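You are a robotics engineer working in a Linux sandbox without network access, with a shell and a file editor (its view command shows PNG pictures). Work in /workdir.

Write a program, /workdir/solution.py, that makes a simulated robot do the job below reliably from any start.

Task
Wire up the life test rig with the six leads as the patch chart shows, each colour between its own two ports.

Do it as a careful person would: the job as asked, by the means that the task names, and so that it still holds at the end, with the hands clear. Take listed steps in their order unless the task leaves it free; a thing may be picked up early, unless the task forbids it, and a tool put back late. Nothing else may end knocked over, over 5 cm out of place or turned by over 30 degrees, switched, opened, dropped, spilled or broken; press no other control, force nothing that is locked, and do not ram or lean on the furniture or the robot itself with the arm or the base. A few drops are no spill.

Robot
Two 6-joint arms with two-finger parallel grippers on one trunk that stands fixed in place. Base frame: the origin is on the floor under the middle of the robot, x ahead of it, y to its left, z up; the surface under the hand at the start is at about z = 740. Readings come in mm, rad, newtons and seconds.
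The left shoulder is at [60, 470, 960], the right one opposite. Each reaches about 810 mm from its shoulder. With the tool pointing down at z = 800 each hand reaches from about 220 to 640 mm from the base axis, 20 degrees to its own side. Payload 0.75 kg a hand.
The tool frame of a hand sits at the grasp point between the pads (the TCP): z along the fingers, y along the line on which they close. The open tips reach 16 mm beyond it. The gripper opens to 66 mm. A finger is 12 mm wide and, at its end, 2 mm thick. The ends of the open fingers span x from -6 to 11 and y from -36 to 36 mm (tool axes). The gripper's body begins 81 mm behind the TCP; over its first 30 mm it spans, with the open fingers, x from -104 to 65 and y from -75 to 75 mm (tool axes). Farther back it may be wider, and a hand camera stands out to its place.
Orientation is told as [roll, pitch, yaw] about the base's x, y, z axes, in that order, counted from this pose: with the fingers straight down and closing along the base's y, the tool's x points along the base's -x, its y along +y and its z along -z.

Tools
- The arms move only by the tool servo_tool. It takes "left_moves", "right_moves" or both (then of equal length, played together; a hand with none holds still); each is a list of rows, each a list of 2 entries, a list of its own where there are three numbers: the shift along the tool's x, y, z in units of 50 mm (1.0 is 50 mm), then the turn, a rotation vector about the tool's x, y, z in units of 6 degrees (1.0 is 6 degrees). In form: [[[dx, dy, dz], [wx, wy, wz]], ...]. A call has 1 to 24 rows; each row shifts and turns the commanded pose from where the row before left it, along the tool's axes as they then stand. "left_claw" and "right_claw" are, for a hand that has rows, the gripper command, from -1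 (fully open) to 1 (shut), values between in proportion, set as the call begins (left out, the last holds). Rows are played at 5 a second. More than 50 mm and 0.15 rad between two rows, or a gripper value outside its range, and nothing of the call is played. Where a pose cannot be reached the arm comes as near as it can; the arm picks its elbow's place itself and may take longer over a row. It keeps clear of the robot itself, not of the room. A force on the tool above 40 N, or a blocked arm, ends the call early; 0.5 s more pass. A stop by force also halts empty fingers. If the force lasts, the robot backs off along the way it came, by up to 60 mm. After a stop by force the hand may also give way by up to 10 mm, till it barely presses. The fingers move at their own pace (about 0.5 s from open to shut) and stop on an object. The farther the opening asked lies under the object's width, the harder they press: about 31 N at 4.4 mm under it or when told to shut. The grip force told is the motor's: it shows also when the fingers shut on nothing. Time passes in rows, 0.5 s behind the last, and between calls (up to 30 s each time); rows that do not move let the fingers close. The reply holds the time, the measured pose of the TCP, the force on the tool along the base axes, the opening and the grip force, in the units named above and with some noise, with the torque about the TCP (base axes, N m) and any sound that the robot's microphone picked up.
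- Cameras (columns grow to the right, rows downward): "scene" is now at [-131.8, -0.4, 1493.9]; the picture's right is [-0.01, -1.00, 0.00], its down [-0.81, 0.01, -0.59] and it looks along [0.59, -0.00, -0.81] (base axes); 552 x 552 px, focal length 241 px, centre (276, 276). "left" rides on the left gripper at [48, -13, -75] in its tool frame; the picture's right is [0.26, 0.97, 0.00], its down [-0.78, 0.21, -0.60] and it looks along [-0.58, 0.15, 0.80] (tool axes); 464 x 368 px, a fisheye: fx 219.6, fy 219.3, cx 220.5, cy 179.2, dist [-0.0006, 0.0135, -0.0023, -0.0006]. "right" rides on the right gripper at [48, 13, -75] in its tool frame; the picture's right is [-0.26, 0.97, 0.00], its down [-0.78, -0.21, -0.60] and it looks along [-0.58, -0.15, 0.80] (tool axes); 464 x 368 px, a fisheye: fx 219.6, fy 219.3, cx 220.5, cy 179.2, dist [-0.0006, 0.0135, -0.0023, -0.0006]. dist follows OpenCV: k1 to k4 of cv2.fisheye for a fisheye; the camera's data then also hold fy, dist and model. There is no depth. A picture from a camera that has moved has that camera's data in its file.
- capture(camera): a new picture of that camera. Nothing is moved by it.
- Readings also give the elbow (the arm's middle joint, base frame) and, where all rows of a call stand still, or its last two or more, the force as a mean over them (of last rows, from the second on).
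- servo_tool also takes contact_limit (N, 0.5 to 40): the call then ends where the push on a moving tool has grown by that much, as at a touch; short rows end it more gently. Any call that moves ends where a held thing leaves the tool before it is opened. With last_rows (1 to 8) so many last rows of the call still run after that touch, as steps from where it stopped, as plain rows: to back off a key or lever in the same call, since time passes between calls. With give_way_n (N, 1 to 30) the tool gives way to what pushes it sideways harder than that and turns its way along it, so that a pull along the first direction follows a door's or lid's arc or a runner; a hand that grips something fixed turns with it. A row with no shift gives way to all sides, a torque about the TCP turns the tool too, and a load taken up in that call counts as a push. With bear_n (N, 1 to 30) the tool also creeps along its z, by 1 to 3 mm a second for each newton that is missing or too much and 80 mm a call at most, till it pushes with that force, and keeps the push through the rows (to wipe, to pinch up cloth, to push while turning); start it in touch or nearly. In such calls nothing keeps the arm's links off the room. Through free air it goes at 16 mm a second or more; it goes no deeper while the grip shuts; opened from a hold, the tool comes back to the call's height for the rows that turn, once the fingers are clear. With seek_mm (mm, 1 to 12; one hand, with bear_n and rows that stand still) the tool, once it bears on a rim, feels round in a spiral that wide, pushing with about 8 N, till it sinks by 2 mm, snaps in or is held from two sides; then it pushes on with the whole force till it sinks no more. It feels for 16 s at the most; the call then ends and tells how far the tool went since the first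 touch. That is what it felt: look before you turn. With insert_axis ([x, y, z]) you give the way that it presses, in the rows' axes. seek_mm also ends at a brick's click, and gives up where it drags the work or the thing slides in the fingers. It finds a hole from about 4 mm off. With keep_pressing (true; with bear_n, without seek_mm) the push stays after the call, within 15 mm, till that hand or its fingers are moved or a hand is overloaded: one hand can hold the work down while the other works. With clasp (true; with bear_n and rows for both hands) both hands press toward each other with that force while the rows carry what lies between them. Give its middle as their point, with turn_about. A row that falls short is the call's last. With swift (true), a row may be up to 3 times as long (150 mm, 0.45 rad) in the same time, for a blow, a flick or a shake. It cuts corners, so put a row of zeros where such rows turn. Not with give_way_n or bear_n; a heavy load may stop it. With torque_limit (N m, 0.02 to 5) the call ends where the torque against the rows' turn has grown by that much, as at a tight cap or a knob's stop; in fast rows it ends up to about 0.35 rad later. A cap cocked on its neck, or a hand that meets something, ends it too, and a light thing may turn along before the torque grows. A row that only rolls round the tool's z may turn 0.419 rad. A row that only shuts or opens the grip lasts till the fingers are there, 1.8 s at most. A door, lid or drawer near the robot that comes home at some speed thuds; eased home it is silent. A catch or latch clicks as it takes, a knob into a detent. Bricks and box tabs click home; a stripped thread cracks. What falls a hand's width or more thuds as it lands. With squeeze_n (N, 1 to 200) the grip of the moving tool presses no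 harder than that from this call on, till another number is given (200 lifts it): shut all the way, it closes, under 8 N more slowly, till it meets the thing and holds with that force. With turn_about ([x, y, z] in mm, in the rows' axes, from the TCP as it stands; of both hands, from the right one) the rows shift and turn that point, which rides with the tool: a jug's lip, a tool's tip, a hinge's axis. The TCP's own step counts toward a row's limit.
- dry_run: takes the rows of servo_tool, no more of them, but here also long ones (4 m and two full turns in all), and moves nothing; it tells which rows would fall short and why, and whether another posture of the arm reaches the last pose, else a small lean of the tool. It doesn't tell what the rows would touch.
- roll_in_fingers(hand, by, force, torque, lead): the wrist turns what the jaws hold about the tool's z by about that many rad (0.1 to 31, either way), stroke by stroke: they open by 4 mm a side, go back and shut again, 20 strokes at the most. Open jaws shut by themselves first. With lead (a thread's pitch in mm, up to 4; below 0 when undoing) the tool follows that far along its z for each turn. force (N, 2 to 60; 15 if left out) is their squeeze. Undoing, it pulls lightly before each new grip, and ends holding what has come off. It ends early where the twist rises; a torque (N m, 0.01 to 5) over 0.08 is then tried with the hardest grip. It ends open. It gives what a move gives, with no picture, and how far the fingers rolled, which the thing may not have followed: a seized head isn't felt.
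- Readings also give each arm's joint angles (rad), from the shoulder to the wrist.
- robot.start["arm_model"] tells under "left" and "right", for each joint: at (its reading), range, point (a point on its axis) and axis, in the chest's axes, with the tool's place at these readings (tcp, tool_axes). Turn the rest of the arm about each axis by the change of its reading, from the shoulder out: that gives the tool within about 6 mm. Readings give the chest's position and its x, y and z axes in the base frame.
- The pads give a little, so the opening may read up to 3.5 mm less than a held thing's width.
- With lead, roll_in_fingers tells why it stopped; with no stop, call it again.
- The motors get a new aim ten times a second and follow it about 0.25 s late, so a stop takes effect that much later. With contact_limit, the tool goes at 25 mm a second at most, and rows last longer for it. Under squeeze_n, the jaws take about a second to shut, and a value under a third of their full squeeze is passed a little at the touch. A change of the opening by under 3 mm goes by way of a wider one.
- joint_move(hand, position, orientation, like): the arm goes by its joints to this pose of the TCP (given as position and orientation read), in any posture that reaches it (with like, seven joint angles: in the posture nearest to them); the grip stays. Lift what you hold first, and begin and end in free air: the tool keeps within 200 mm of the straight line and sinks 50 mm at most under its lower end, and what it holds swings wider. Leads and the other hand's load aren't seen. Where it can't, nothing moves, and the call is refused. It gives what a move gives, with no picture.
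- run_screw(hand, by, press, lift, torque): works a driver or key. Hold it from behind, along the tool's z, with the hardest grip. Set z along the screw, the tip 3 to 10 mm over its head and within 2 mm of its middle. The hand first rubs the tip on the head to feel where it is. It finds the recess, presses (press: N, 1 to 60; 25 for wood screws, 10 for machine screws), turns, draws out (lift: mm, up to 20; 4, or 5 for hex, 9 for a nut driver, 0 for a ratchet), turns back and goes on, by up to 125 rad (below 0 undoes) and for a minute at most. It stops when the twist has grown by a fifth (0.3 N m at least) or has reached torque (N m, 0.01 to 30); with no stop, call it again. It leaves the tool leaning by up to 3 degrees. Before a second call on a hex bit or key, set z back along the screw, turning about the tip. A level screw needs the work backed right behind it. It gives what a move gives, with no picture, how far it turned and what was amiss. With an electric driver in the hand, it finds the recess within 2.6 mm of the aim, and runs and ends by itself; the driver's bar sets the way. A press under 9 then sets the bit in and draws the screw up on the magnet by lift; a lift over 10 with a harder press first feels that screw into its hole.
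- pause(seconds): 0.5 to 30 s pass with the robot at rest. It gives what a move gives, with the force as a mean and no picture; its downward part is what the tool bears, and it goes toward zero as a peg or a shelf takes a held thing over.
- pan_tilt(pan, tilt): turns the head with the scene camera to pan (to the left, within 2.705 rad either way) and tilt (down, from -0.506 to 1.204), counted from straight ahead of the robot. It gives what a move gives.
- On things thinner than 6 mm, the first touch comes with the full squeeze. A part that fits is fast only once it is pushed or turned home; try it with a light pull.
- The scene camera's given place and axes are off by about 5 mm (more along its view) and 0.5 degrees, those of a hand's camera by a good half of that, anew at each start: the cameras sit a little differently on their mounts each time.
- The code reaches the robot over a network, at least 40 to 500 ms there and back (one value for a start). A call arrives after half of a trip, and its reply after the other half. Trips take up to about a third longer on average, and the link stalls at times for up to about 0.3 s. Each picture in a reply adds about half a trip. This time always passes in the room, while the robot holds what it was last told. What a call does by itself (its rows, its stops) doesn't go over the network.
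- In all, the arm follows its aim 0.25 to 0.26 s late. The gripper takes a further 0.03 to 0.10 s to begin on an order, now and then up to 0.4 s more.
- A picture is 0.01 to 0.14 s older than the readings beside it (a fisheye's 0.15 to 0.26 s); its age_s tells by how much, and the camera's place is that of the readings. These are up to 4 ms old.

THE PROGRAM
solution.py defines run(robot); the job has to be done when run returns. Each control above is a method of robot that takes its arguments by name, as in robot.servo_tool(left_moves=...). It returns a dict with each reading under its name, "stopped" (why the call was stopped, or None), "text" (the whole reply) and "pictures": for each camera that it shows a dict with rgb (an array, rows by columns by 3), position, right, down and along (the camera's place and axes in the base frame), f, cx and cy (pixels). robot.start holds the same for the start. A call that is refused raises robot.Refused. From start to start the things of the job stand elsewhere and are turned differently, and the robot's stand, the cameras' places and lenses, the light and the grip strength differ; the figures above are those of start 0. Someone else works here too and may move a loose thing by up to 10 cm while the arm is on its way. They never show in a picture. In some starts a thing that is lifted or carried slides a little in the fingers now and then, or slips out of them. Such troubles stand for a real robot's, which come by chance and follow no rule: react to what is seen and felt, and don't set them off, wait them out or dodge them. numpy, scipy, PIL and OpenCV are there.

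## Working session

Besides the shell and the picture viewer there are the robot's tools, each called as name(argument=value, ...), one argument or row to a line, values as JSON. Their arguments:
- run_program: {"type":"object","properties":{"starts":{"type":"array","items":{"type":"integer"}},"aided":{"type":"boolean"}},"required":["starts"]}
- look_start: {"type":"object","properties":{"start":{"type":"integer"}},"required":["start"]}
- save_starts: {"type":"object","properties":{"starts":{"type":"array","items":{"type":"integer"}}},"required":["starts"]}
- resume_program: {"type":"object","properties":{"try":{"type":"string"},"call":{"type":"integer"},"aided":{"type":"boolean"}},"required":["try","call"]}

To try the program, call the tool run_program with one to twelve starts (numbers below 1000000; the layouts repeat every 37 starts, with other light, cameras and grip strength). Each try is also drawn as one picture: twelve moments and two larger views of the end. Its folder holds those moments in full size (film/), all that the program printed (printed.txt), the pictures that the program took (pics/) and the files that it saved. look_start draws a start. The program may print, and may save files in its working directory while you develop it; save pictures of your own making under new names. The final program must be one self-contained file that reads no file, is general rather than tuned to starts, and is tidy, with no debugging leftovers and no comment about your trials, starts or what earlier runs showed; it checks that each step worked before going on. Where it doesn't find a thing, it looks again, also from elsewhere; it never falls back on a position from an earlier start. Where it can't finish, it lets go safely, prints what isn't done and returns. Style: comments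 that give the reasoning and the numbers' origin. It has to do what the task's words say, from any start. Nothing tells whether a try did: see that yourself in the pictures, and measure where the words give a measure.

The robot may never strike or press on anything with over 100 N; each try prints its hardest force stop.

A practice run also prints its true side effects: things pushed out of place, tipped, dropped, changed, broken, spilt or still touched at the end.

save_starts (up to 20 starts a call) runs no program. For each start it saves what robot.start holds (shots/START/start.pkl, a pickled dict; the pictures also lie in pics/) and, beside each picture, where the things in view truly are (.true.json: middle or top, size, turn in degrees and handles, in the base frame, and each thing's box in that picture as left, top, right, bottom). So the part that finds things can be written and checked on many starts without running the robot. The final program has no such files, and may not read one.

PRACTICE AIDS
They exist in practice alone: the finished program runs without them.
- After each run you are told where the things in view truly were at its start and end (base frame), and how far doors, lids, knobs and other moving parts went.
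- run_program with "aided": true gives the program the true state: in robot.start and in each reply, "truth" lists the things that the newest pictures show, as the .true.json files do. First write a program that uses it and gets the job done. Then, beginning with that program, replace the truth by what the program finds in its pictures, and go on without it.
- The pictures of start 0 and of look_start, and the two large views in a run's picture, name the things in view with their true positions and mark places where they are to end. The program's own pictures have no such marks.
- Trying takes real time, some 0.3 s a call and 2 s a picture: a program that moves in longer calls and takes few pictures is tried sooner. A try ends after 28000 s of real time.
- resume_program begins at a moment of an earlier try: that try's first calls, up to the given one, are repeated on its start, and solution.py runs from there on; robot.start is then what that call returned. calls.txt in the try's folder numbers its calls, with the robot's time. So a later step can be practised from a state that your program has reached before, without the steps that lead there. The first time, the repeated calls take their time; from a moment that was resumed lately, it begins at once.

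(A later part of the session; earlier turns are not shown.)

```bash
cd /workdir && cut -c1-220 solution.py | sed -n 860,1275p
```

```text
# ---------------------------------------------------------------------------
FINGERTIP = 16.0  # beyond the TCP
# A lying plug is taken with the hand leaning back over its cable. At 37 degrees the bracket on
# the hand's back clears the bench then, and the camera clears the panels once the plug is upright.
TILT = rad(37)
LEAN = np.pi / 2 - TILT  # between such a plug and the fingers
JAWS = 27  # opening for a plug: 7 mm to spare a side, and the next plug lies 25 mm off
STAND = 180.0  # up to this x the robot's own stand reaches, 98 mm higher than the bench (both with 3 to 5 mm to spare)
HOVER = 40  # from this height the hand takes its last look at a plug and comes straight down


@functools.lru_cache(None)
def hand_shape(sign, opening):
    """The hand's convex parts in its own axes, and points spread over them.

    Fingers, camera, rail, motor and bracket, as measured in pictures of one hand by the other.
    """
    finger = np.r_[corners((-6, 7), (0, 2), (FINGERTIP,)), corners((-21, 21), (2, 24), (-32,)),
                   corners((-30, 30), (2, 29), (-62,)), corners((-22, 22), (4, 29), (-85,))] + [0, opening / 2, 0]
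    parts = [finger, finger * [1, -1, 1], corners((42, 66), (13 * sign - 10, 13 * sign + 10), (-93, -73)),
             corners((-32, 30), (-77, 77), (-112, -79)), corners((-36, 30), (-36, 36), (-235, -112)),
             corners((-110, -32), (-26, 26), (-148, -96))]
    cloud = np.array([a + (b - a) * t for part in parts for a, b in itertools.combinations(part, 2) for t in np.linspace(0, 1, 7)])
    solids = [Solid(part) for part in parts]
    # Only points on the parts' edges matter, and one for each 8 mm of them.
    cloud = cloud[np.any([(np.abs(solid.heights(cloud)) < 0.01).sum(1) * (solid.gap(cloud) < 0.01) > 1 for solid in solids], axis=0)]
    return solids, np.concatenate([*parts, cloud[np.unique(np.round(cloud / 8), axis=0, return_index=True)[1]]])


class Fingers:
    """What a hand's own fingers hide from its camera."""

    def __init__(self, arm):
        self.tcp, self.axes = arm.pose()
        self.parts = hand_shape(arm.sign, round(arm.reading("opening")))[0][:2]

    def hides(self, eye, points, margin):
        eye, points = (eye - self.tcp) @ self.axes, (points - self.tcp) @ self.axes
        return np.any([part.hides(eye, points, margin) for part in self.parts], axis=0)


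class Socket:
    """A port, the colour that the chart gives it, and whether its plug is in."""

    def __init__(self, box, name):
        self.box, self.name, self.colour, self.filled = box, name, None, False
        self.snags = 0  # how often a cable has been in its plug's way

    def __str__(self):
        return f"{self.colour} lead in {self.box.name} {self.name}"

    @property
    def place(self):
        return self.box.port(self.name)

    def outline(self):
        """Points on a plug that stands here."""
        return self.place + np.r_[corners((-6.5, 0, 6.5), (-6.5, 0, 6.5), (15, BODY)), corners((-3, 3), (-3, 3), (BODY + 10,))]


class Bench:
    """The boxes, their sockets, the chart and the robot's own stand."""

    def __init__(self, boxes):
        self.boxes, self.chart, self.solids = boxes, None, []
        self.sockets = [Socket(box, name) for box in boxes for name in box.ports]

    def rebuild(self):
        self.solids = [Solid(box.to_base(corners(*[(-d / 2, d / 2) for d in box.size[:2]], (-box.size[2], 0)))) for box in self.boxes]
        # The chart is placed by the head camera alone, so it is taken 15 mm nearer and wider.
        sheet = on_sheet(self.chart - [15, 0, 0], corners((-SHEET[0] / 2 - 15, SHEET[0] / 2 + 15), (0, SHEET[1] + 15), (0,))[:, :2])
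        self.solids.append(Solid(np.r_[sheet, sheet * [1, 1, 0] + TABLE * UP]))
        self.solids.append(Solid(corners((-300, STAND), (-800, 800), (600, TABLE + 98))))

    def audit(self, found):
        """Note the ports that these matches show empty. Beside a plug a port's ring correlates by 0.9 at the most."""
        for socket, (box, mark, _, correlation) in itertools.product(self.sockets, found):
            if socket.filled and box is socket.box and norm(mark - box.ports[socket.name]) < 3 and correlation > 0.95:
                socket.filled = False

    def clearance(self, arm, tcp, axes, opening):
        """How far a hand in one or many poses stays from boxes, chart, stand and the plugs that are in."""
        parts, cloud = hand_shape(arm.sign, opening)
        cloud = tcp[..., None, :] + cloud @ np.swapaxes(axes, -1, -2)
        points = [box.to_base(corners(*[(-d / 2, d / 2) for d in box.size[:2]], (0,))) for box in self.boxes]
        points = (np.concatenate(points + [s.outline() for s in self.sockets if s.filled]) - tcp[..., None, :]) @ axes
        return np.min([solid.gap(cloud).min(-1) for solid in self.solids] + [part.gap(points).min(-1) for part in parts], axis=0)


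class Grasp:
    """A way to take a lying plug: the fingertips stand on the bench on either side of its middle. The camera
    is on the pin's side (turn 0) or the cable's (turn pi), and the hand leans away from the camera by `tilt`.
    Jaws that come down turned by `skew` open wider, and twist the plug into line as they close."""

    def __init__(self, arm, turn=0.0, tilt=TILT, skew=0.0):
        self.arm, self.turn, self.tilt, self.skew = arm, turn, tilt, skew
        self.axes, self.jaws = tool_axes(np.pi + turn + skew, tilt), JAWS + round(25 * abs(skew))
        self.way, self.for_plugging = (arm, turn, tilt, skew), (turn, tilt, skew) == (0, TILT, 0)

    def closed(self):
        return Grasp(self.arm, self.turn, self.tilt)

    def pose(self, place, angle, lift=0.0):
        axes = np.stack([heading(angle), heading(angle + np.pi / 2), heading(angle) * 0 + UP], -1) @ self.axes
        # A leaning finger stands on its corner, 6 mm off its middle.
        return place - FINGERTIP * axes[..., 2] + (6 * abs(np.sin(self.tilt)) - THICK / 2 + lift) * UP, axes

    def joints(self, plug, lift):
        q, reached = self.arm.joints_for(*self.pose(plug.place, plug.angle, lift), spare=0)
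        if not reached:
            raise Trouble("the plug lies out of reach")
        return q

    def possible(self, bench, places, angles, spare=SPARE, room=6):
        """For which of these lying plugs the arm reaches this grasp, with room for the hand on its way down."""
        poses = [self.pose(np.array(places), np.array(angles), lift) for lift in (0, HOVER)]
        (low, low_ok), (high, high_ok) = (self.arm.joints_for(*pose, spare) for pose in poses)
        fits = low_ok & high_ok & (norm(high - low, axis=1) < 1)
        for tcp, axes in poses:
            for part in np.array_split(np.flatnonzero(fits), fits.sum() // 200 + 1):
                fits[part] = bench.clearance(self.arm, tcp[part], axes[part], self.jaws) > room
        return fits

    def grip(self, plug, tcp, axes, on_edge=False):
        """The grip that the hand gets on a plug if it closes in this pose."""
        # That the fingertips stand on the bench fixes the height better than the readings do. Plugs
        # seen seated in their ports show that they then sit 2.9 mm farther up the pads than drawn.
        height, along = self.pose(plug.place, plug.angle)[0][2] - 2.9 - 2 * on_edge, heading(plug.angle) @ axes
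        return Grip((plug.tip - np.r_[tcp[:2], height]) @ axes * [1, 0, 1], np.arctan2(along[0], along[2]), on_edge)


def upright_posture(bench, arm, socket, grip=None):
    """The best joint angles for pushing a plug into a socket; None if there are none. As long as
    the grip is not known, more of the joints' ranges is kept to spare."""
    grasp, plug, spare = Grasp(arm), Plug(None, np.zeros(3), 0.0), SPARE / 2 if grip else SPARE
    grip, best = grip or grasp.grip(plug, *grasp.pose(plug.place, plug.angle)), (None, -np.inf)
    for yaw in np.arange(-1.2, 1.21, 0.08):
        axes = tool_axes(yaw, -np.arcsin(grip.upright[0]))
        q, reached = arm.joints_for(socket.place - axes @ grip.tip, axes, spare)
        if reached:
            room = bench.clearance(arm, *arm.pose(arm.bring(q, grip.tip, socket.place - PIN * UP)), 20)
            # A bent elbow and a bent wrist are steadier; a straight wrist spins the forearm at the least change of pose.
            merit = min(room, 7) / 2 + 4 * min(q[2], 1.1) + 4 * min(q[4], 0.6) - 0.3 * abs(q[3]) - 0.5 * abs(yaw - socket.box.pose[2])
            # The cables rise straight out of the plugs that are in, and should not be pressed.
            for stub in ((s.place + np.outer((60, 80, 100), UP) - arm.pose(q)[0]) @ axes for s in bench.sockets if s.filled):
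                merit -= max(25 - min(part.gap(stub).min() for part in hand_shape(arm.sign, 20)[0]), 0) / 25
            if room > 2 and max(abs(q[3]), abs(q[5])) < 2.6 and merit > best[1]:
                best = (q, merit)
    return best[0]


def held_edges(near, on_edge):
    """Stretches of a held plug's outline, as seen from the side `near` of the fingers' middle plane.

    Points count along the plug from its tip, across it, and toward the camera; the body's edges are
    rounded by about 1 mm. Gives the points and a weight for each stretch. The tip's weigh most, and
    an edge that goes on beyond the tip counts against the fit.
    """
    edges = [((0, -0.7, 0), (0, 0.7, 0), 1.9)]
    for side in (-1, 1):
        for s, across, weight in ((-14.5, (2, 5), 1.5), (-43.7, (4, 5.3), 0.5)):
            edges.append((*[(s, side * t, 8.3 - t if on_edge else 6) for t in across], weight))
        rim = (8.1 * side, 0) if on_edge else (6.1 * side, -5 * side * near)
        edges += [((a, *rim), (b, *rim), 0.5) for a, b in ((-16, -22), (-24, -32), (-35, -42))]
        edges += [((a, 1.7 * side, 0), (b, 1.7 * side, 0), weight) for a, b, weight in ((-2, -5.5, 1), (-5.5, -9, 1), (1.5, 4, -0.6))]
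        edges += [((-1.6, 1.6 * side, 0), (-0.2, 0.7 * side, 0), 1.3), ((-46, 3.3 * side, 0), (-53, 2.6 * side, 0), 0.3)]
    return np.array([np.linspace(a, b, 5) for a, b, _ in edges]), np.array([edge[2] for edge in edges])


class Grip:
    """A plug in the fingers: its pin's tip in the tool's axes, and its angle to the tool's z."""

    def __init__(self, tip, lean, on_edge=False):
        self.tip, self.lean, self.on_edge = np.array(tip, float), lean, on_edge
        self.view, self.slopes = None, []

    @property
    def upright(self):
        """The line of the tool that is to point straight down: the plug's, as far as the camera clears the panel."""
        return self.frame(min(self.lean, LEAN + 0.03))[0]

    @staticmethod
    def frame(lean):
        return np.array([rot_y(lean)[:, 2], [0, 1, 0], rot_y(lean)[:, 0]])

    def take(self, view, tcp, axes):
        """Keep a picture. The camera rides on the hand, so all pictures show the plug at one place,
        each before another background."""
        self.view = View(view.picture, (view.position - tcp) @ axes, axes.T @ view.axes)
        light = cv2.GaussianBlur(20 * np.sqrt(view.rgb.astype(np.float32) + 4), (0, 0), 0.7)
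        self.slopes = [[cv2.Sobel(light, cv2.CV_32F, 1 - k, k) / 8 for k in (0, 1)], *self.slopes[:2]]

    def measure(self, slack, pivot, hinge):
        """Fit the outline to the pictures. The plug may lie off by `slack` along and across itself, and be
        pivoted by up to `pivot` about the point `hinge` mm behind its tip."""
        ways = self.frame(self.lean)[:2]
        points, weights = held_edges(np.sign((self.view.position - self.tip)[1]), self.on_edge)
        step, pivots = 0.3 if slack[0] > 3 else 0.2, np.arange(-pivot, pivot + 0.01, 0.03)
        # A kinked cable can hold a lying plug's tail up, but hardly its pin.
        pivots = pivots[(self.lean + pivots > LEAN - 0.46) & (self.lean + pivots < LEAN + 0.16)]
        shifts = level_grid((0, 0), step * np.round(np.add(slack, step) / step), 0, step)[..., :2]
        tips = [self.tip + hinge * (self.frame(self.lean + turn) - self.frame(self.lean))[0] for turn in pivots]
        scores = np.zeros((len(pivots), *shifts.shape[:2]))
        ages = 0.6 ** np.arange(len(self.slopes))
        for score, tip, turn in zip(scores, tips, pivots):
            outline = tip + points @ self.frame(self.lean + turn)
            lines = unit(self.view.pixels(outline[:, -1]) - self.view.pixels(outline[:, 0]))
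            pixels = self.view.pixels(outline.reshape(-1, 3) + shifts.reshape(-1, 1, 2) @ ways).astype(np.float32)
            for slopes, share in zip(self.slopes, ages / ages.sum()):
                # Slopes are averaged with their signs, so that print behind the plug cancels out.
                right, down = (cv2.remap(slope, pixels, None, cv2.INTER_LINEAR).reshape(-1, *points.shape).mean(2) for slope in slopes)
                contrast = np.sqrt(norm(right * lines[:, 1:] - down * lines[:, :1], axis=2) + 1) @ weights / weights.sum()
                score += share * contrast.reshape(score.shape)
        likely = scores * (1 - 0.04 * np.sum((shifts / slack) ** 2, -1) - 0.04 * (pivots[:, None, None] / (pivot + 0.01)) ** 2)
        inner = likely[:, 1:-1, 1:-1]
        k, y, x = np.add(np.unravel_index(inner.argmax(), inner.shape), (0, 1, 1))
        self.tip = tips[k] + (shifts[0, 0] - step * peak_of(scores[k], y, x)[::-1]) @ ways
        self.lean += pivots[k]
        return float(scores[k, y, x])


# ---------------------------------------------------------------------------
# Moving about, and getting to know the bench.
# ---------------------------------------------------------------------------
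CRUISE = TABLE + 195  # the fingers pass over the arches of the leads that are in
HEAD_POSES = [(0.0, 0.94), (0.1, 1.04), (-0.1, 0.84), (-0.2, 1.0), (0.2, 0.88)]  # pan and tilt; the first shows the whole bench


class Cell:
    """The robot at its bench. One arm works at a time while the other is parked."""

    def __init__(self, link, boxes):
        self.link, self.bench = link, Bench(boxes)
        self.arms = [Arm(link, "left"), Arm(link, "right")]
        self.parked = set()
        self.head_shift = np.zeros(6)  # what the head camera's given pose is off by
        self.front = None  # x of the bench's front edge
        self.held = None  # the grasp in which a plug is held
        self.jolted = False  # whether something has happened that may have shifted a box

    def park_pose(self, arm):
        # Above and beside the leads: out of the other arm's way and out of the head camera's view.
        return arm.joints_for(np.array([290.0, -500.0 * arm.sign, 1020.0]), tool_axes(0))[0]

    def park(self, arm):
        if arm not in self.parked:
            self.travel(arm, self.park_pose(arm))
            self.parked.add(arm)

    def raised(self, arm, q):
        tcp, axes = arm.pose(q)
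        if tcp[2] > CRUISE - 10:
            return q
        above = np.r_[tcp[:2], CRUISE]
        straight, reached = arm.joints_for(above, axes, spare=0)
        return straight if reached and norm(straight - q) < 0.9 else arm.bring(q, np.zeros(3), above)

    def routes(self, arm, goal, via):
        """Ways to a goal, the best first: straight if it is near, else up, across and down; by nearer
        and higher places if the chart or the stand is in the way."""
        a, b = arm.pose()[0], arm.pose(goal)[0]
        up, down = self.raised(arm, arm.q), self.raised(arm, goal)
        detours = [[np.r_[min(a[0], b[0]) - back, (a[1] + b[1]) / 2, max(CRUISE + 30, (a[2] + b[2]) / 2)]] for back in (0, 90)]
        if not via and norm((a - b)[:2]) < 90 and norm(goal - arm.q) < 1.2 and min(a[2], b[2]) < TABLE + 80:
            yield [goal]
        for places in [via] * bool(via) + [[]] + detours:
            between = [arm.passing(q, place) for q, place in zip(np.linspace(up, down, len(places) + 2)[1:], places)]
            route = [arm.q, up, *[q for q in between if q is not None], down, goal]
            yield [q for before, q in zip(route, route[1:]) if q is not before] or [goal]

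    def room(self, arm, route, opening):
        """The least clearance of the hand on a route from where it stands."""
        way = [arm.q] + [q for a, b in zip([arm.q, *route], route) for q in arm.way(a, b, 45)]
        return self.bench.clearance(arm, *map(np.array, zip(*map(arm.pose, way))), opening).min()

    def travel(self, arm, goal, opening=None, via=()):
        for other in self.arms:
            if other is not arm:
                self.park(other)
        self.parked.discard(arm)
        width = int(max(arm.reading("opening"), opening or 0) / 4 + 1) * 4
        for dodge in ([-70, 0, 5], [-30, -70 * arm.sign, 5], [-30, 70 * arm.sign, 5], None):
            if arm.adrift:
                arm.move(self.raised(arm, arm.q))
                arm.jump(arm.q)
            start, best = arm.q, (-np.inf, None)
            enough = min(25, *[self.bench.clearance(arm, *arm.pose(q), width) - 3 for q in (start, goal)])
            for route in self.routes(arm, goal, list(via)):
                best = max(best, (self.room(arm, route, width), route), key=lambda option: option[0])
                if best[0] >= enough:
                    break
            if best[0] < min(enough, 0):
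                raise Trouble("no free way for the hand")
            stopped = arm.move(*best[1], step=32 if self.held else 44, opening=opening)
            if self.held and arm.reading("opening") < 8:
                raise Trouble("the plug slipped out of the fingers")
            if not stopped:
                # Friction and sag keep a joint within 0.05 rad of its aim.
                arm.adrift |= np.abs(arm.aim - arm.q - LEAD.mean(0)).max() > 0.06
                return
            # Most likely a cable has caught. Pulling on would drag a box, so go back, and slip out on the level.
            self.jolted = True
            passed = np.argmin([norm(arm.pose(q)[0] - arm.pose()[0]) for q in best[1]])
            arm.move(*best[1][:passed][::-1], start)
            if self.held or dodge is None:
                break
            tcp = arm.pose()[0]
            aside = arm.passing(arm.q, tcp + rot_z(bearing(tcp - arm.shoulder)) @ dodge)
            if aside is not None and self.room(arm, [aside], width) > min(enough, 2):
                arm.move(aside, step=15)
        raise Trouble(stopped)

    def vantage(self, arm, target, distance, pitches, turns):
        """Joint angles from which the hand camera sees a place past its own fingers; None if there are none."""
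        camera, sight = np.array([48, 13 * arm.sign, -75]), unit(np.array([-0.2, 0, 1]))
        for pitch, turn in itertools.product(pitches, turns):
            axes = tool_axes(bearing(target - arm.shoulder) - arm.sign * rad(turn), rad(pitch))
            tcp = target - axes @ (camera + distance * sight)
            q, reached = arm.joints_for(tcp, axes)
            if reached and self.bench.clearance(arm, tcp, axes, 68) > 25:
                return q
        return None

    def head_picture(self):
        return View(self.link.capture("scene")).moved(self.head_shift)

    def head_view(self):
        for arm in self.arms:
            self.park(arm)
        return self.head_picture()

    def overview(self):
        """A picture of the bench by the head camera. The boxes are measured anew if one has moved."""
        view = self.head_view()
        for box in self.bench.boxes:
            score, pose = spot_box(view, box, box.pose, (25, 25, 0.09))
            # A panel under its leads correlates by 0.4 to 0.6, and another box's panel nearly as well.
            if score < 0.5:
                better, place = spot_box(view, box, box.pose, (150, 150, 0.51))
                if better > max(score + 0.1, 0.45) and all(other.distance(place) > 30 for other in self.bench.boxes if other is not box):
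                    score, pose = better, place
            # From here it is placed to 3 mm and 0.04 rad.
            if score > 0.4 and (norm(pose[:2] - box.pose[:2]) > 7 or abs(pose[2] - box.pose[2]) > 0.07):
                box.pose, self.jolted = pose, True
        if self.jolted or self.link.seated < sum(socket.filled for socket in self.bench.sockets):
            self.bench.rebuild()
            self.survey()
            view = self.head_view()
        return view

    def survey(self):
        """Place the boxes and both arms to a millimetre, from eight close looks."""
        bench, self.jolted = self.bench, False
        survey, (front, *rear) = Survey(bench.boxes, self.arms), sorted(bench.boxes, key=lambda box: box.pose[0])
        # The hand keeps above the arches of the leads.
        distance = 240 if any(socket.filled for socket in bench.sockets) else 200
        for arm in self.arms:
            near, far = sorted(rear, key=lambda box: arm.sign * box.pose[1])
            middles = [box.to_base(np.zeros(3)) for box in (front, near, far)]
            for target, pitches, turns in ((middles[0], (10, 0, -10, -20, -30), (45, 30)), (middles[1], (-10, -20, -30), (-10, 0)),
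                                           ((middles[1] + middles[2]) / 2, (-45, -55), (25, 35, 15)), (middles[0], (-45, -55), (-25, -35, 0, 25))):
                q = self.vantage(arm, target, distance, pitches, turns)
                if q is not None:
                    self.travel(arm, q, opening=66)
                    located = locate(arm.look(), bench.boxes, 8, 0.08)
                    if located:
                        survey.add(arm, *located)
                        survey.fit(5)
                        bench.audit(located[1])
        if len({sight[0] for sight in survey.sights}) < len(self.arms):
            raise Trouble("the hands do not see the boxes")
        survey.fit()
        shift = np.mean([box.pose for box in bench.boxes] - survey.first, axis=0)[:2]
        self.head_shift[:2] += shift
        bench.chart[:2] += shift
        bench.rebuild()

    def turn_head(self, pan, tilt):
        self.link.call("pan_tilt", pan=pan, tilt=tilt)
        self.link.call("pause", seconds=0.5)
        return self.head_view()

    def prepare(self):
        """Find the boxes and read the chart. Its letters are 4 pixels high, so the evidence of several
        poses of the head is added up till the reading is clear."""
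        bench, missing, evidence = self.bench, list(self.bench.boxes), (0, 0)
        for arm in self.arms:
            arm.jump(self.park_pose(arm))
            self.parked.add(arm)
        for pan, tilt in HEAD_POSES:
            view = self.turn_head(pan, tilt)
            # A bare panel correlates by 0.73 or more and the chart by 0.45, but another box's panel by up to 0.7.
            for score, pose, box in sorted([(*spot_box(view, box), box) for box in missing], key=lambda match: -match[0]):
                box.pose = pose
                if score > 0.6 and all(other.distance(pose) > 30 for other in bench.boxes if other not in missing):
                    missing.remove(box)
            front, *rear = sorted(bench.boxes, key=lambda box: box.pose[0])
            score, chart = spot_chart(view, np.mean([box.pose for box in rear], axis=0))
            if score > 0.35 and not missing:
                bench.chart = chart if bench.chart is None else bench.chart
                evidence = [a + b for a, b in zip(evidence, chart_evidence(view, chart, bench.boxes))]
                (bar_rows, bar_lead), (port_rows, port_lead) = map(best_match, evidence)
                if min(bar_lead, port_lead) > 0.25:
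                    break
        if bench.chart is None:
            raise Trouble("the boxes and the chart are not to be seen")
        colours = dict(zip(bar_rows, BARS))
        for socket, row in zip(bench.sockets, port_rows):
            socket.colour = colours[row]
        self.front = max(front_edge(self.turn_head(*HEAD_POSES[0]), front.pose[0] - 75), STAND + 5)
        bench.rebuild()
        self.survey()


# ---------------------------------------------------------------------------
# Plugging in. A port takes the pin from about 1.5 mm off, and a joint that is
```

```bash
cd /workdir && cut -c1-220 solution.py | sed -n 1275,1630p
```

```text
# Plugging in. A port takes the pin from about 1.5 mm off, and a joint that is
# asked for a small step sticks and then slips by more than that. So turn and
# elbow are set above the panel, and the shoulder alone brings the pin down.
# ---------------------------------------------------------------------------
SHOULDER = np.eye(6)[1]
ABOVE = 12.0  # height of the pin for looking and lining up; the arm's height scatters by 3 mm
BESIDE = 11.0  # from a port's middle to the plain panel: its ring has a radius of 7 mm
STANDING = 0.018  # how far the shoulder's aim lies above that of a descent, for it to stand


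class PinGuess:
    """How far the pin may truly be from where it seems, ahead of the camera and to its left. The camera sees
    the panel at 23 degrees, so that a pixel is 1.3 mm ahead and 0.5 mm across. Each miss narrows that down."""

    def __init__(self, ray):
        self.axes, self.offsets = rot_z(bearing(ray)), level_grid((0, 0), (6, 4), 0, 0.25)
        self.odds = (1 + np.sum((self.offsets[..., :2] / [2.4, 1.6]) ** 2, -1)) ** -3

    def best(self):
        # The port's mouth and the scatter of a descent together spread a try over about 1 mm.
        return self.axes @ self.offsets.reshape(-1, 3)[ndimage.gaussian_filter(self.odds, 4, mode="constant").argmax()]

    def missed(self, seeming):
        """Take in that the pin stood on the panel when it seemed to be this far from the port."""
        apart = norm((seeming @ self.axes + self.offsets)[..., :2], axis=-1)
        self.odds *= 1 - 0.85 * np.exp(-(apart / 1.4) ** 4)


class Insertion:
    """The way of a held plug into a socket. `goal` is the socket's place as this arm's readings count."""

    def __init__(self, cell, arm, socket, grip):
        self.cell, self.arm, self.socket, self.grip, self.goal = cell, arm, socket, grip, socket.place
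        self.posture = self.choose_posture()
        self.lead = LEAD[1].copy()  # aim less reading: after a stroke, and for the shoulder after a descent
        # While the shoulder goes down, the elbow slips inward and the turn follows the roll of the forearm.
        self.drift = rot_z(bearing(self.goal - arm.shoulder)) @ [-0.9, 0.6 + 0.5 * np.sign(self.posture[3]), 0]
        self.view = None  # the latest picture
        self.fouled = False  # whether a cable was seen at the port when the pin last stood beside it
        self.idle = LEAD[1].copy()  # aim less reading at which the lowered pin would just not press
        self.seated = cell.link.seated
        self.leeway = 3.0  # by how much the pin's distance from the camera may be misjudged

    def choose_posture(self):
        posture = upright_posture(self.cell.bench, self.arm, self.socket, self.grip)
        if posture is None or not LEAN - 0.4 < self.grip.lean < LEAN + 0.14:
            raise Trouble("the plug sits askew in the fingers")
        return posture

    def tip(self, q=None):
        return self.arm.point(self.grip.tip, q)

    def ray(self):
        return self.tip() - self.view.position

    def depth(self):
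        return (self.goal - self.tip())[2]

    def snapped(self):
        return self.cell.link.seated > self.seated

    def swung(self, q, height):
        """These joint angles with the shoulder turned so that the pin is this high above the panel."""
        tip = self.tip(q)
        return q + SHOULDER * (tip[2] - self.goal[2] - height) / norm((tip - self.arm.shoulder)[:2])

    def over(self, place, height):
        """Joint angles with the plug upright over a place on the panel."""
        return self.swung(self.arm.bring(self.posture, self.grip.tip, place, self.grip.upright, -UP, (1, 1, 1, 0.3, 1, 1)), height)

    def beside(self):
        """The places on the panel to either side of the port, as far as the hand has room there."""
        across = BESIDE * self.arm.pose(self.posture)[1][:, 1]
        places = [self.goal + across * self.arm.sign, self.goal - across * self.arm.sign]
        rooms = [min(self.cell.bench.clearance(self.arm, *self.arm.pose(self.over(place, 0)), 14), 6) for place in places]
        return [place for room, place in sorted(zip(rooms, places), key=lambda pair: -pair[0]) if room > 0 or room == max(rooms)]

    def play(self, way, **options):
        stopped = self.arm.play(way, **options)
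        if self.arm.reading("opening") < 8:
            raise Trouble("the plug slipped out of the fingers")
        return stopped

    def approach(self, via=()):
        self.cell.travel(self.arm, self.over(self.beside()[0], ABOVE + 3), via=via)
        self.lead[1] = self.idle[1] = np.clip(self.arm.lead[1, 1], -0.016, 0.0)
        self.seated = self.cell.link.seated
        self.sight()
        self.grip.measure((5, 1.5), 0.3, 20)
        self.straighten()

    def sight(self):
        """Take a picture and place the port by the print round it. The plug is in the same picture, so that the
        arm's own errors drop out."""
        view, box = self.arm.look(), self.socket.box
        for boxes, shift, turn in ((self.cell.bench.boxes, 2, 0.015), ([box], 3, 0.03), (self.cell.bench.boxes, 4, 0.04)):
            true, found = locate(view, boxes, shift, turn, box) or (None, [])
            if sum(match[0] is box for match in found) >= 2:
                break
        else:
            # With most of the print hidden, a few clear marks near the port will do.
            found = [match for match in match_marks(view, [box], 14) if match[3] > 0.75]
            true = found and view.moved(view_change(view, found, 2, 0.012))
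        goal = view.position + view.axes @ true.axes.T @ (self.socket.place - true.position) if true else None
        if goal is None or norm(goal - self.socket.place) > 9:
            self.cell.jolted = True
            raise Trouble("the panel is not where it was")
        self.goal, self.view = goal, view
        self.grip.take(view, *self.arm.pose())

    def straighten(self):
        """Set the plug upright if it has turned out to lean by more than the port forgives."""
        if norm(self.arm.pose()[1] @ self.grip.upright + UP) > 0.09:
            self.posture = self.choose_posture()
            self.arm.move(self.swung(self.arm.q, ABOVE + 3), self.over(self.tip() * [1, 1, 0] + self.goal[2] * UP, ABOVE + 3), step=10)
            self.sight()

    def sees_cable(self):
        """Whether the latest picture shows a cable where the plug's body is to come down. Away from
        print and pin, a bare panel departs from even shading by a tenth at the most."""
        view, box, spots = self.view, self.socket.box, level_grid((0, 0), (11, 11), 2, 0.5)
        pixels, pin = view.pixels(self.goal + spots), view.pixels(self.tip() + np.outer(np.arange(PIN), UP))
        plain = (norm(spots[..., :2], axis=-1) < 11) & (norm(pixels[:, :, None] - pin, axis=-1).min(-1) > 9)
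        for behind in (view.on_level(pixels + 3 * step[:2], self.goal[2]) - self.goal for step in RING):
            plain &= (box.ink_at(box.to_own(self.socket.place + behind)) < 0.2) & (norm(behind, axis=-1) > 5)
        light = np.log(view.sample(cv2.GaussianBlur(view.rgb, (0, 0), 0.8), self.goal + spots) + 10.0)[plain]
        uneven = np.abs(light - spots[plain] @ np.linalg.lstsq(spots[plain], light, rcond=None)[0]).max(1)
        return np.sum(uneven > 0.12) > plain.sum() / 20

    def lap(self):
        """Lead the pin round the port, lightly on the panel. This pushes aside any cable that the plug's body,
        whose corners reach 9 mm out, would come down on. The lap grows each time that a cable was in the way."""
        arm, radius = self.arm, min(16 + 3 * self.socket.snags, 22)
        self.socket.snags += 1
        self.line_up(self.beside()[0], 2.5)
        self.lower(1)
        start, centre = self.tip() - self.goal, np.r_[self.goal[:2], min(self.tip()[2] - 0.5, self.goal[2])]
        # Outward first: the shoulder then goes on descending, as it did.
        sense, way = np.sign(np.cross(start, self.goal - arm.shoulder)[2]), [arm.q]
        for turn in bearing(start) + sense * np.linspace(0.25, 2 * np.pi + 0.1, 20):
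            for place in centre + np.outer(np.linspace(radius, 9, 4), heading(turn)):
                q = arm.bring(way[-1], self.grip.tip, place)
                if (q[2] > LOWEST[2] - 0.05 and self.socket.box.distance(place) < -7
                        and self.cell.bench.clearance(arm, *arm.pose(q + SHOULDER * -0.005), 12) > 0):
                    break
            way.append(q)
        # Friction is made up for joint by joint; left to the shoulder, it would press with 12 N and pivot the plug.
        backlash = np.array([0.006, 0.8 * arm.rising, 0.012, 0, 0, 0])
        self.play([q + self.idle - backlash * (q < before) for before, q in zip(way, way[1:])])

    def feel(self):
        """Set the pin on the panel beside the port. A picture tells the direction to its tip but hardly the
        distance; now the tip is where that line meets the panel. Gives False if it stands on something else."""
        grip = self.grip
        for place in self.beside():
            self.line_up(place, 2.5)
            self.lower(5)
            if self.depth() > 2.5:
                self.lower(4)
            self.sight()
            self.grip.measure((3, 1), 0.15, 20)
            farther = norm(self.ray()) * self.depth() / self.ray()[2]
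            # A cable under the pin makes it seem 10 mm farther.
            if farther < 6:
                # If it is nearer than a misjudgement explains, the plug has pivoted in the pads, 29 mm behind its tip.
                grip.lean -= min(farther + self.leeway, 0) / 29
                if grip.lean > LEAN + 0.25:
                    raise Trouble("the plug has pivoted in the fingers")
                grip.tip += farther * unit(grip.tip - grip.view.position)
                self.grip.measure((1, 0.6), 0.12, 0)
                grip.tip += (grip.tip - grip.view.position) * self.depth() / self.ray()[2]
                self.leeway, self.fouled = 1.0, self.sees_cable()
                self.straighten()
                return True
        return False

    def line_up(self, target, tolerance=0.7):
        """Set turn and elbow so that the shoulder will swing the pin on to a place on the panel.

        A stroke that is run again ends within about 0.7 mm of the same place, so it is repeated
        with its end corrected by a part of what it missed.
        """
        arm, back, target = self.arm, np.array([-0.014, 0, -0.026, 0, 0, 0]), target - self.drift
        for k in range(7):
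            miss = self.tip(self.swung(arm.q, 0)) - target
            if norm(miss[:2]) < tolerance + 0.15 * k and self.depth() < -3:
                return
            want = self.swung(arm.bring(arm.q, self.grip.tip, target), ABOVE - 2)
            if k:
                self.lead[[0, 2]] = np.clip(self.lead + 0.65 * (want - arm.q), LEAD[1] - 0.02, LEAD[1] + 0.02)[[0, 2]]
            aim = np.r_[(want + self.lead)[:3] - STANDING * SHOULDER[:3], arm.aim[3:]]
            first = aim + SHOULDER * np.interp(want[1] - arm.q[1], (-0.006, -0.003, 0.008, 0.012), (STANDING - arm.rising, 0, 0, STANDING))
            # The pin leaves the panel before it moves along it.
            lift = [arm.aim + SHOULDER * (first - arm.aim)] if self.depth() > -3 else []
            if self.play(lift + [first + back] * 2 + [aim + back * t for t in (0.55, 0.3, 0.1, 0)]):
                self.cell.jolted = True
                raise Trouble("the hand met something")
            if lift:
                arm.rising = np.clip(arm.rising + 0.5 * (arm.q - want)[1], 0.035, 0.058)
        if norm((self.tip(self.swung(arm.q, 0)) - target)[:2]) > 4:
            raise Trouble("something holds the hand off the port")

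    def lower(self, force):
        """Bring the pin down by the shoulder alone, till it presses with about this force. If it comes to rest
        above the panel, friction may hold back more than was thought; that is borne out if it then goes on."""
        arm, lead, steps = self.arm, self.idle[1], (0.45, 0.65, 0.8, 0.9, 1)
        self.idle = np.where(SHOULDER, lead, arm.aim - arm.q)
        for _ in range(3):
            before = self.depth()
            goal = arm.pushing(self.swung(arm.q, min(-before, 0)), self.grip.tip, -force * UP)[1] + lead
            self.play([arm.aim + SHOULDER * (goal - arm.aim[1]) * t for t in steps])
            if self.depth() < before + 0.7:
                break
            self.idle[1] = lead
            if self.depth() > -0.8:
                break
            lead, steps = min((arm.aim - arm.q)[1], lead + 0.012, 0.02), (0.7, 1)

    def push(self, drift, force=6.0):
        """Push, harder step by step, till the plug snaps in (at about 9 N) or sinks no more.

        A plug pivots in the fingers, and jams in the port once it leans. So the hand is held over the port:
        where it entered, but for the share `drift` of its offset, which is put down to the plug's lean.
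        """
        arm, trim = self.arm, 0.0
        forward = unit(arm.pose()[1][:, 2] * [1, 1, 0])
        entry = (self.tip() - self.goal) @ forward
        for _ in range(8):
            before, q, snapped = self.depth(), arm.q, self.snapped()
            # Till the port has caught the pin, steering would only slide it over the panel.
            if before > 1.5:
                miss = entry * np.interp(before, (3, 7), (1, 1 - drift)) - (self.tip() - self.goal) @ forward
                trim = np.clip(trim + 0.6 * miss, -2.5, 2.5)
                q = arm.bring(q, self.grip.tip, self.tip() - 3 * UP + (miss + trim) * forward, self.grip.upright, -UP, np.ones(6))
            aim = arm.pushing(q, self.grip.tip, -force * UP) + self.idle - [0, 0, 0.004, 0, 0, 0]
            stopped = self.play(list(np.linspace(arm.aim, aim, 3)[1:]))
            if snapped or stopped or not -2 < self.depth() < PIN + 4:
                return
            if self.snapped():
                force = max(force + 2, 11)
            # The rim's funnel may still guide a pin that has sunk into it; the plain panel does not.
            elif self.depth() < before + 0.8 and force >= (6 if self.depth() < 0.4 else 12 if self.depth() < 3 else 15):
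                return
            else:
                force = min(force + 3, 15)

    def ease(self):
        """Stop pressing, and hold the plug so lightly for a moment that the port sets it straight."""
        self.play([self.arm.rest()] * 2)
        try:
            self.play([self.arm.aim] * 4, opening=0, squeeze_n=1.5)
        finally:
            self.arm.play([self.arm.aim] * 2, opening=0, squeeze_n=200)

    def pull(self):
        """Draw the pin straight out. Gives False if the plug holds against a light pull."""
        arm = self.arm
        self.play([arm.rest()] * 2)
        # An aim 26 mm above the soft arm pulls with 10 to 15 N.
        for _ in range(3):
            if self.depth() > -4:
                above = np.r_[self.tip()[:2], self.goal[2] + ABOVE]
                arm.move(arm.bring(arm.q, self.grip.tip, above, self.grip.upright, -UP, np.ones(6)), step=6)
        return self.depth() < 8

    def standing(self):
        """How high the plug's body stands above the panel, to 0.5 mm. Pushing slides it in the pads by 1 mm at most."""
        self.play([self.arm.rest()] * 2)
        with contextlib.suppress(Trouble):
            self.sight()
            self.grip.measure((1, 1), 0.09, 29)
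        return PIN - self.depth()

    def home(self):
        """Whether the plug's body sits on the panel, if need be after one more push. The snap comes
        2 mm short of that, so it is heard with a cable under the body, too."""
        doubt = 0.6 if self.fouled else 1.1
        if self.standing() < doubt:
            return True
        self.ease()
        self.push(0.0, 14)
        return self.standing() < doubt

    def loosen(self):
        """Work the plug out with a circling hand; pulled straight, it would wedge and lift its box. If it holds,
        or has come to sit on a cable four times over, push it in as far as it goes and give False."""
        arm, upright = self.arm, self.grip.upright
        for force, sway in ((9, 5), (12, 5), (15, 7), (18, 7)):
            if self.depth() > 3 and self.socket.snags < 4:
                way = [arm.bring(arm.q, self.grip.tip, self.tip() + sway * heading(turn), upright, arm.pose()[1] @ upright, np.ones(6))
                       for turn in np.arange(1, 16) * np.pi / 4]
                lead = arm.rest() - arm.q - STANDING * SHOULDER
                self.play([arm.pushing(q, self.grip.tip, force * UP) + lead for q in way + [arm.q] * 2])
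        if self.depth() < 3:
            arm.move(self.swung(arm.q, ABOVE))
            return True
        self.ease()
        self.push(0.0, 14)
        print(f"the {self.socket} does not go quite home")
        return False

    def peck(self, guess):
        """Try the likeliest place for the port, and ease the plug on if it jams. Gives how deep the pin went at first."""
        self.line_up(self.goal - guess.best())
        self.lower(3)
        entry = self.tip() - self.goal
        self.push(0.4)
        depth = self.depth()
        for _ in range(2):
            if not self.snapped() and 5 < self.depth() < PIN + 4:
                self.ease()
                self.push(0.0)
        if -2 < depth < 3:
            guess.missed(entry)
        return depth

    def run(self):
        """Plug in and let go. What a touch on the panel has told of the pin is trusted for three tries."""
        guess, trust = PinGuess(self.ray()), 0
        for _ in range(10):
            depth = -np.inf
            # A cable that is still seen at the port after a lap most likely hangs in the air.
            if trust or self.feel() and (self.socket.snags or not self.fouled):
                depth, trust = self.peck(guess), (trust or 3) - 1
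            # A plug that leans jams within 8.5 mm; a cable stops it above the panel or deeper.
            snagged = self.snapped() or not -2 < depth < 8.5
            if not snagged and depth < 3:
                continue
            if (self.snapped() or not self.pull()) and (self.home() or not self.loosen()):
                return self.release()
            if depth > PIN + 4:
                break
            if self.arm.adrift:
                self.approach()
            trust, self.seated = 0, self.cell.link.seated
            self.sight()
            self.grip.measure((5, 1), 0.3, 29)
            if snagged:
                self.lap()
            self.straighten()
        self.arm.move(self.swung(self.arm.q, ABOVE))
        raise Trouble("the plug does not go in")

    def release(self):
        """Let go of the seated plug. The fingers leave along themselves, so that they slide out from under the cable."""
        arm = self.arm
        self.socket.filled, self.cell.held = True, None
        arm.play([arm.rest()] * 2)
        arm.play([arm.aim], opening=22)
        tcp, axes = arm.pose()
        arm.move(arm.bring(arm.q, np.zeros(3), tcp - 40 * axes[:, 2] + 15 * UP), step=15)
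        # A cable may have come to lie over the camera, and would drag a box along if the hand left sideways.
        # Pulled straight up, beyond its reach, it slips off or comes unplugged, which the next survey finds.
        if arm.move(self.swung(arm.q, 200)):
            self.cell.jolted = True
```

```bash
cd /workdir && cut -c1-220 solution.py | sed -n 1630,1900p
```

```text
# ---------------------------------------------------------------------------
# The job. A lead is lifted whole by one plug, so that it comes free of the
# others, and let down where its second plug will be easy to take. Its rear
# port is served first and each box by the arm on its side: then no hand has to
# reach under or over a cable that is already in.
# ---------------------------------------------------------------------------
CABLE = 400.0
LEAD_LENGTH = 480.0  # from the middle of one plug to the tip of the other
STRAIGHT = 150.0  # so much cable is laid straight behind a plug, which it would turn otherwise
TETHER = 270.0  # how far from a seated plug its twin is carried or laid, so that the cable stays slack
WIDTH = 490.0  # so far to either side of the rig's middle the leads lie; other people's things lie beyond
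# Heights of a shaking hand, row by row: down, a rest, and up as fast as swift rows go (150 mm each).
JERK = (40, -80, -190, -300, -300, -300, -160, -20, 120, 170)
TILTS = np.radians([10, -10, 25, -25, 37, -37])  # for grasps that only carry a plug


class Job:
    def __init__(self, cell):
        self.cell, self.bench, self.arms = cell, cell.bench, cell.arms
        self.ground = None  # the bench as the head camera last saw it
        self.shunned = []  # places at which a plug could not be taken, each with the grasp that failed
        self.tried = []  # places at which the present lead has been laid
        self.ends = []  # where the ends of the present lead came to lie when it was last laid out
        self.vain = []  # places at which a hand has looked and found nothing
        self.middle = np.mean([box.pose[1] for box in self.bench.boxes])

    def sockets(self, colour, filled):
        return [s for s in self.bench.sockets if s.colour == colour and s.filled == filled]

    def room(self, places):
        return np.min([box.distance(places) for box in self.bench.boxes], axis=0)

    def shunning(self, places, more=()):
        return sum(norm(places - place, axis=-1) < 25 for place in [*(place for place, _ in self.shunned), *more])

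    def failures(self, plug, grasp):
        return sum(norm(place - plug.place) < 25 and failed.way == grasp.way for place, failed in self.shunned)

    def whole(self, view):
        """All of the bench that the arms reach, in a picture of the head camera."""
        return Ground(view, (450, 30), (260, 600), self.bench.solids)

    def floor(self):
        """A grid of the places on the bench where leads may be put."""
        near, far = self.cell.front + 40, self.bench.chart[0] - 40
        return level_grid(((near + far) / 2, self.middle), ((far - near) / 2, WIDTH - 70), TABLE + THICK / 2, 20.0)

    def on_floor(self, values, places):
        """Values given on that grid, at any places; beyond it they rise by 10 for each mm."""
        cells = (self.floor()[0, 0, :2] - places[..., :2]) / 20
        within = np.clip(cells, 0, np.subtract(values.shape, 1))
        return ndimage.map_coordinates(values, np.moveaxis(within, -1, 0), order=1) + 200 * norm(cells - within, axis=-1)

    # ---- which port, by which arm ----

    def course(self, colour):
        """The lead's empty sockets in the order in which they are served, each with its arm: the one on
        the side of the lead's rear box (of the narrower, if it has two), wherever that reaches."""
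        front, *rear = sorted(self.bench.boxes, key=lambda box: box.pose[0])
        home = min((s.box for s in self.bench.sockets if s.colour == colour), key=lambda box: (box is front, box.size[1]))
        arms = self.arms if home.pose[1] == max(box.pose[1] for box in rear) else self.arms[::-1]
        course = []
        for socket in sorted(self.sockets(colour, False), key=lambda s: (s.box is front, norm(s.place - arms[0].shoulder))):
            able = [arm for arm in arms if upright_posture(self.bench, arm, socket) is not None]
            if not able:
                raise Trouble("no arm reaches the port")
            course.append((socket, able[0]))
        return course

    def order(self):
        """The leads from the middle of the rear row outward, so that each hand works away from its finished cables."""
        rear = sorted(self.bench.boxes, key=lambda box: box.pose[0])[1:]
        middle = np.mean([box.pose[1] for box in rear])
        ends = {}
        for socket in self.bench.sockets:
            ends.setdefault(socket.colour, []).extend([socket.place[1] - middle] * (socket.box in rear))
        return sorted(ends, key=lambda colour: (len(ends[colour]) < 2, sum(ends[colour]) > 0, abs(sum(ends[colour]))))

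    # ---- finding a plug ----

    def credit(self, plug):
        """How surely a match is a plug. A lone plug scores over 0.8 from close by and one in a heap over 0.6,
        but other people's parts score up to 0.7."""
        return plug.score - 0.2 * (abs(plug.place[1] - self.middle) > WIDTH) - (self.room(plug.place) < 0 or plug.place[0] < self.cell.front - 5)

    def in_vain(self, place):
        return sum(norm(place - other) < 40 for other in self.vain)

    def inspect(self, colour, place, arms):
        """The plugs of a colour round a place, as a hand sees them from close by, and that ground.
        After a look in vain the next is from another side, since glare or a cable may have hidden the plug."""
        count = self.in_vain(place)
        for pitch, arm in itertools.product((*np.roll((10, -5, -20), count // 2), -35), arms):
            q = self.cell.vantage(arm, place, 215, (pitch,), np.roll((0, 40, -40), count))
            if q is not None:
                self.cell.travel(arm, q, opening=66)
                ground = Ground(arm.look(), place, (85, 85), self.bench.solids + [Fingers(arm)])
                plugs = ground.plugs(colour)
                plugs = [plug for plug in plugs if self.credit(plug) > 0.6]
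                self.vain += [place] * (not plugs)
                return plugs, ground
        return [], None

    def search(self, colour, hint):
        """Give the plugs of a colour, one close look after another."""
        if hint and not self.cell.jolted:
            yield self.inspect(colour, *hint)
        self.ground = self.whole(self.cell.overview())
        plugs = sorted(self.ground.plugs(colour), key=lambda plug: 0.05 * self.shunning(plug.place) - self.credit(plug))
        # The stand, a box or another lead may hide both plugs from the head; then the hand follows the cable.
        traces = sorted((place for place in self.ground.traces(colour) if abs(place[1] - self.middle) < WIDTH), key=self.in_vain)
        tried = []
        for most, places in ((4, [plug.place for plug in plugs if self.credit(plug) > 0]), (6, traces)):
            for place in places:
                near = all(norm(place - s.place) < CABLE for s in self.sockets(colour, True))
                if near and len(tried) < most and all(norm(place - other) > 50 for other in tried):
                    tried.append(place)
                    yield self.inspect(colour, place, sorted(self.arms, key=lambda arm: norm(arm.shoulder - place)))

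    # ---- planning ----

    def givers(self, plug):
        """The grasps in which a plug can be lifted at all, with a cost for leaning and for having little to spare."""
        pose = [plug.place], [plug.angle]
        for skews in ((0,), (0.35, -0.35), (0.7, -0.7)):
            grasps = [Grasp(*way) for way in itertools.product(self.arms, (0, np.pi), TILTS, skews)]
            grasps = [grasp for grasp in grasps if grasp.possible(self.bench, *pose, SPARE / 3, 0)[0]]
            if grasps:
                break
        return {grasp: 40 * abs(grasp.tilt) + 250 * (not grasp.possible(self.bench, *pose)[0]) + 400 * self.failures(plug, grasp)
                for grasp in grasps}

    def poses(self):
        """All ways for a plug to lie on the bench: a grid of places and angles."""
        grid, angles = self.floor(), np.arange(-np.pi, np.pi, np.pi / 12)
        return np.repeat(grid[:, :, None], len(angles), 2), np.broadcast_to(angles, (*grid.shape[:2], len(angles)))

    def chances(self, grasps, places, turns, wanted, caution=1.5):
        """How likely one of these grasps will take a plug that is meant to lie so, for the `wanted` ones. When
        a plug is let go, the cable shifts it by some 6 mm and turns it by a third of a radian."""
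        fits, wanted = np.zeros(turns.shape, bool), ndimage.maximum_filter(wanted, (3, 3, 7), mode=("nearest", "nearest", "wrap"))
        for grasp in grasps:
            untried = wanted & ~fits
            fits[untried] = grasp.possible(self.bench, places[untried], turns[untried], SPARE / 2, 4)
        return ndimage.gaussian_filter(fits * 1.0, np.multiply((0.45, 0.45, 1.2), caution), mode=("nearest", "nearest", "wrap"))

    def staging(self, plug, givers, taker, heir=None):
        """Where to lay a plug so that the taker can bring it to a port, or at least can lift it if it could not
        so far; with an `heir`, so that this arm can lift its twin. Gives the cost, the grasp for carrying
        it there and the plug as it is to lie (infinite, None, None if there is no way)."""
        best = np.inf, None, None
        if not givers:
            return best
        places, turns = self.poses()
        tips = places + (BODY / 2 + PIN) * heading(turns)
        room = np.minimum(self.room(places), self.room(tips))
        free = (room > 18) & (tips[..., 0] > self.cell.front + 25)
        free &= np.any([norm(places - arm.shoulder, axis=-1) < 750 for arm in {grasp.arm for grasp in givers}], axis=0)
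        cost = (2 * np.maximum(55 - room, 0) + 0.1 * norm(places - plug.place, axis=-1)
                + 900 * self.ground.clutter(places, 20, plug.colour) + 300 * self.shunning(places, self.tried))
        # A cable that is plugged in turns its other plug about half way back to pointing away from the port.
        anchors, aims = self.sockets(plug.colour, True), turns
        for anchor in anchors:
            apart, astray = norm(places - anchor.place, axis=-1), wrap(turns - bearing(places - anchor.place))
            free &= apart < CABLE - 60
            cost += 400 * astray ** 2 + 4 * np.maximum(apart - TETHER - 20, 0)
            aims = turns + np.clip(astray, -0.6, 0.6)
        chances = self.chances([Grasp(taker)], places, turns, free)
        lifts = {arm: [Grasp(arm, turn, tilt) for tilt in TILTS for turn in (0, np.pi)] for arm in self.arms}
        if heir or all(grasp.arm is not taker for grasp in givers):
            chances = np.maximum(chances, 0.65 * self.chances(lifts[taker], places, turns, free, 1))
        # The twin may come to point any way, and a cable laid past a box drags it back unless 10 cm are to spare.
        remote, spare = (1500 * (1 - self.chances(lifts[heir], places, turns, room > 10, 3).mean(-1)), 100) if heir else (0, 0)
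        free &= chances > 0.05
        places, turns, cost = places[free], aims[free], (cost + 700 * (1 - chances))[free]
        trails = {arm: self.trails(plug.colour, self.landing_costs(plug.colour, arm, plug.place) + remote, places, turns, spare)
                  for arm in {grasp.arm for grasp in givers} if not anchors}
        for grasp, awkward in givers.items():
            q, reached = grasp.arm.joints_for(*grasp.closed().pose(places, turns))
            if anchors:
                # Spinning the wrist twists the cable.
                total = cost + 6 * (q[:, 5] - (grasp.arm.q if self.cell.held else grasp.joints(plug, 0))[5]) ** 2
            else:
                total = cost + trails[grasp.arm][0]
            total = np.where(reached, total + awkward, np.inf)
            worth = np.argsort(total)[:min(600, np.sum(total < best[0]))]
            fits = worth[grasp.closed().possible(self.bench, places[worth], turns[worth], room=8)]
            for k in fits[:1]:
                best = total[k], grasp, Plug(plug.colour, places[k], turns[k], twin=None if anchors else trails[grasp.arm][1][k])
        return best

    def landing_costs(self, colour, arm, start):
        """For each place of the floor, how bad it is for letting down the second plug of a lead that hangs over `start`."""
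        places = self.floor()
        reach = norm((places - arm.shoulder)[..., :2], axis=-1)
        # It swings and lands up to 4 cm off, and on its way it must not catch on a box.
        passing = np.min([self.room(start + (places - start) * t) for t in np.linspace(0.2, 1, 9)], axis=0)
        return (0.15 * np.maximum(75 - self.room(places), 0) ** 2 + 4 * np.maximum(self.cell.front + 75 - places[..., 0], 0)
                + 900 * self.ground.clutter(places, 25, colour) + 2 * np.maximum(-passing, 0) + 5 * np.maximum(reach - 610, 0))

    def landing_for_port(self, colour, arm, start, socket, taker):
        """Where the second plug is best left while the first goes into a socket, for the taker to fetch it."""
        places, turns = self.poses()
        out = (places[:, :, 0] - socket.place) * [1, 1, 0]
        outward = np.abs(wrap(turns - bearing(out)[..., None])) <= np.pi / 24
        cost = 700 * (1 - (self.chances([Grasp(taker)], places, turns, outward) * outward).max(-1))
        # From the hand over the port, the cable reaches 280 mm along the bench.
        cost += 9 * np.maximum(norm(out, axis=-1) - 280, 0) + 1.5 * np.maximum(250 - norm(out, axis=-1), 0)
        # The cable is to run neither under the hand nor over another box.
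        back = bearing(-arm.pose(upright_posture(self.bench, arm, socket))[1][:, 2])
        cost += 200 * np.maximum(0.9 - np.abs(wrap(bearing(out) - back)), 0)
        for t in (0.4, 0.6, 0.8):
            cost += 25 * sum(box.distance(socket.place + t * out) < 0 for box in self.bench.boxes if box is not socket.box)
        # It touches down a little farther out, and is drawn straight from there.
        costs, touches = self.landing_costs(colour, arm, start), places[:, :, 0] + 45 * unit(out)
        best = np.unravel_index((cost + (costs + self.on_floor(costs, touches)) / 2).argmin(), cost.shape)
        return places[best][0], touches[best]

    def trails(self, colour, landing_costs, places, turns, spare):
        """For plugs that are to lie so, the cost of the best way to lay out the cable, and where the second plug
        then lands. All but `spare` mm of the cable are laid out, since slack curls into loops; it may bend once."""
        bends, short = np.array(list(itertools.product(np.arange(-1.6, 1.61, 0.2), (0, 40, 80)))).T
        bend = (places - STRAIGHT * heading(turns))[:, None]
        ends = bend - (LEAD_LENGTH + 10 - STRAIGHT - spare - short)[:, None] * heading(turns[:, None] + bends)
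        cost = self.on_floor(landing_costs, ends) + 50 * bends ** 2 + 0.03 * short ** 2
        floor = self.floor()
        under = 50 * np.clip(1 - self.room(floor) / 15, 0, 4) + 150 * self.ground.clutter(floor, 12, colour)
        for points in [bend + t * (places[:, None] - bend) for t in (0.3, 0.6)] + [bend + t * (ends - bend) for t in np.arange(0, 1, 0.2)]:
            # A cable may lie nearer to the bench's edge than a plug.
            cost += self.on_floor(under, points + np.clip(floor[-1, 0, 0] - points[..., :1], 0, 25) * [1, 0, 0])
        return cost.min(1), ends[np.arange(len(ends)), cost.argmin(1)]

    def plan(self, plugs, ground, taker):
        """Choose a plug and a grasp. Gives them with the plug as it is to be laid first (None to go straight on),
        and whether the taker is then to fetch its twin instead."""
        options = []
        for plug in plugs:
            beside = plug.place + corners((-12, -4, 4), (-13, -9, 0, 9, 13), (0,)) @ rot_z(plug.angle).T
            cost = 3 * (1 - self.credit(plug)) + 5 * ground.clutter(beside, 2, plug.colour).mean() + 0.8 * self.shunning(plug.place)
            if Grasp(taker).possible(self.bench, [plug.place], [plug.angle], SPARE / 2, 4)[0]:
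                options.append((cost + self.failures(plug, Grasp(taker)), plug, None))
            # If it cannot be laid for the taker, the other arm may lay it better for itself first.
            options += [(cost + (1.5 if arm is taker else 6), plug, arm) for arm in self.arms]
        least, best = np.inf, None
        for _, plug, arm in sorted(options, key=lambda option: option[0]):
            # Beyond a cost of 1000 the cable would not come to lie on free ground.
            if least < 1000 or best and self.tried and arm not in (None, taker):
                break
            # A box may take up the ground that both arms reach; a hanging plug gets farther.
            by_twin = arm not in (None, taker) and not self.sockets(plug.colour, True) and (not best or best[3])
            cost, grasp, laid = self.staging(plug, self.givers(plug), arm, by_twin and taker) if arm else (0, Grasp(taker), None)
            if cost < least:
                least, best = cost, (plug, grasp, laid, by_twin)
        return best

    # ---- taking, carrying and laying ----

    def touch_down(self, grasp, plug, opening=None):
        """Lower the fingertips on to the bench, so that their height is certain, and stop pressing.
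        Gives how far above the bench they stand."""
        arm = grasp.arm
        stopped = arm.move(grasp.joints(plug, 20), step=15, opening=opening) or arm.move(grasp.joints(plug, 6), step=9)
        if not stopped and (arm.pose()[0] - grasp.pose(plug.place, plug.angle)[0])[2] < 10.5:
            # The farther the arm reaches, the softer it is and the deeper it has to aim.
            arm.move(grasp.joints(plug, -2 - norm((plug.place - arm.shoulder)[:2]) / 120), step=5)
        arm.play([arm.rest()])
        miss = arm.pose()[0] - grasp.pose(plug.place, plug.angle)[0]
        return miss[2]
```

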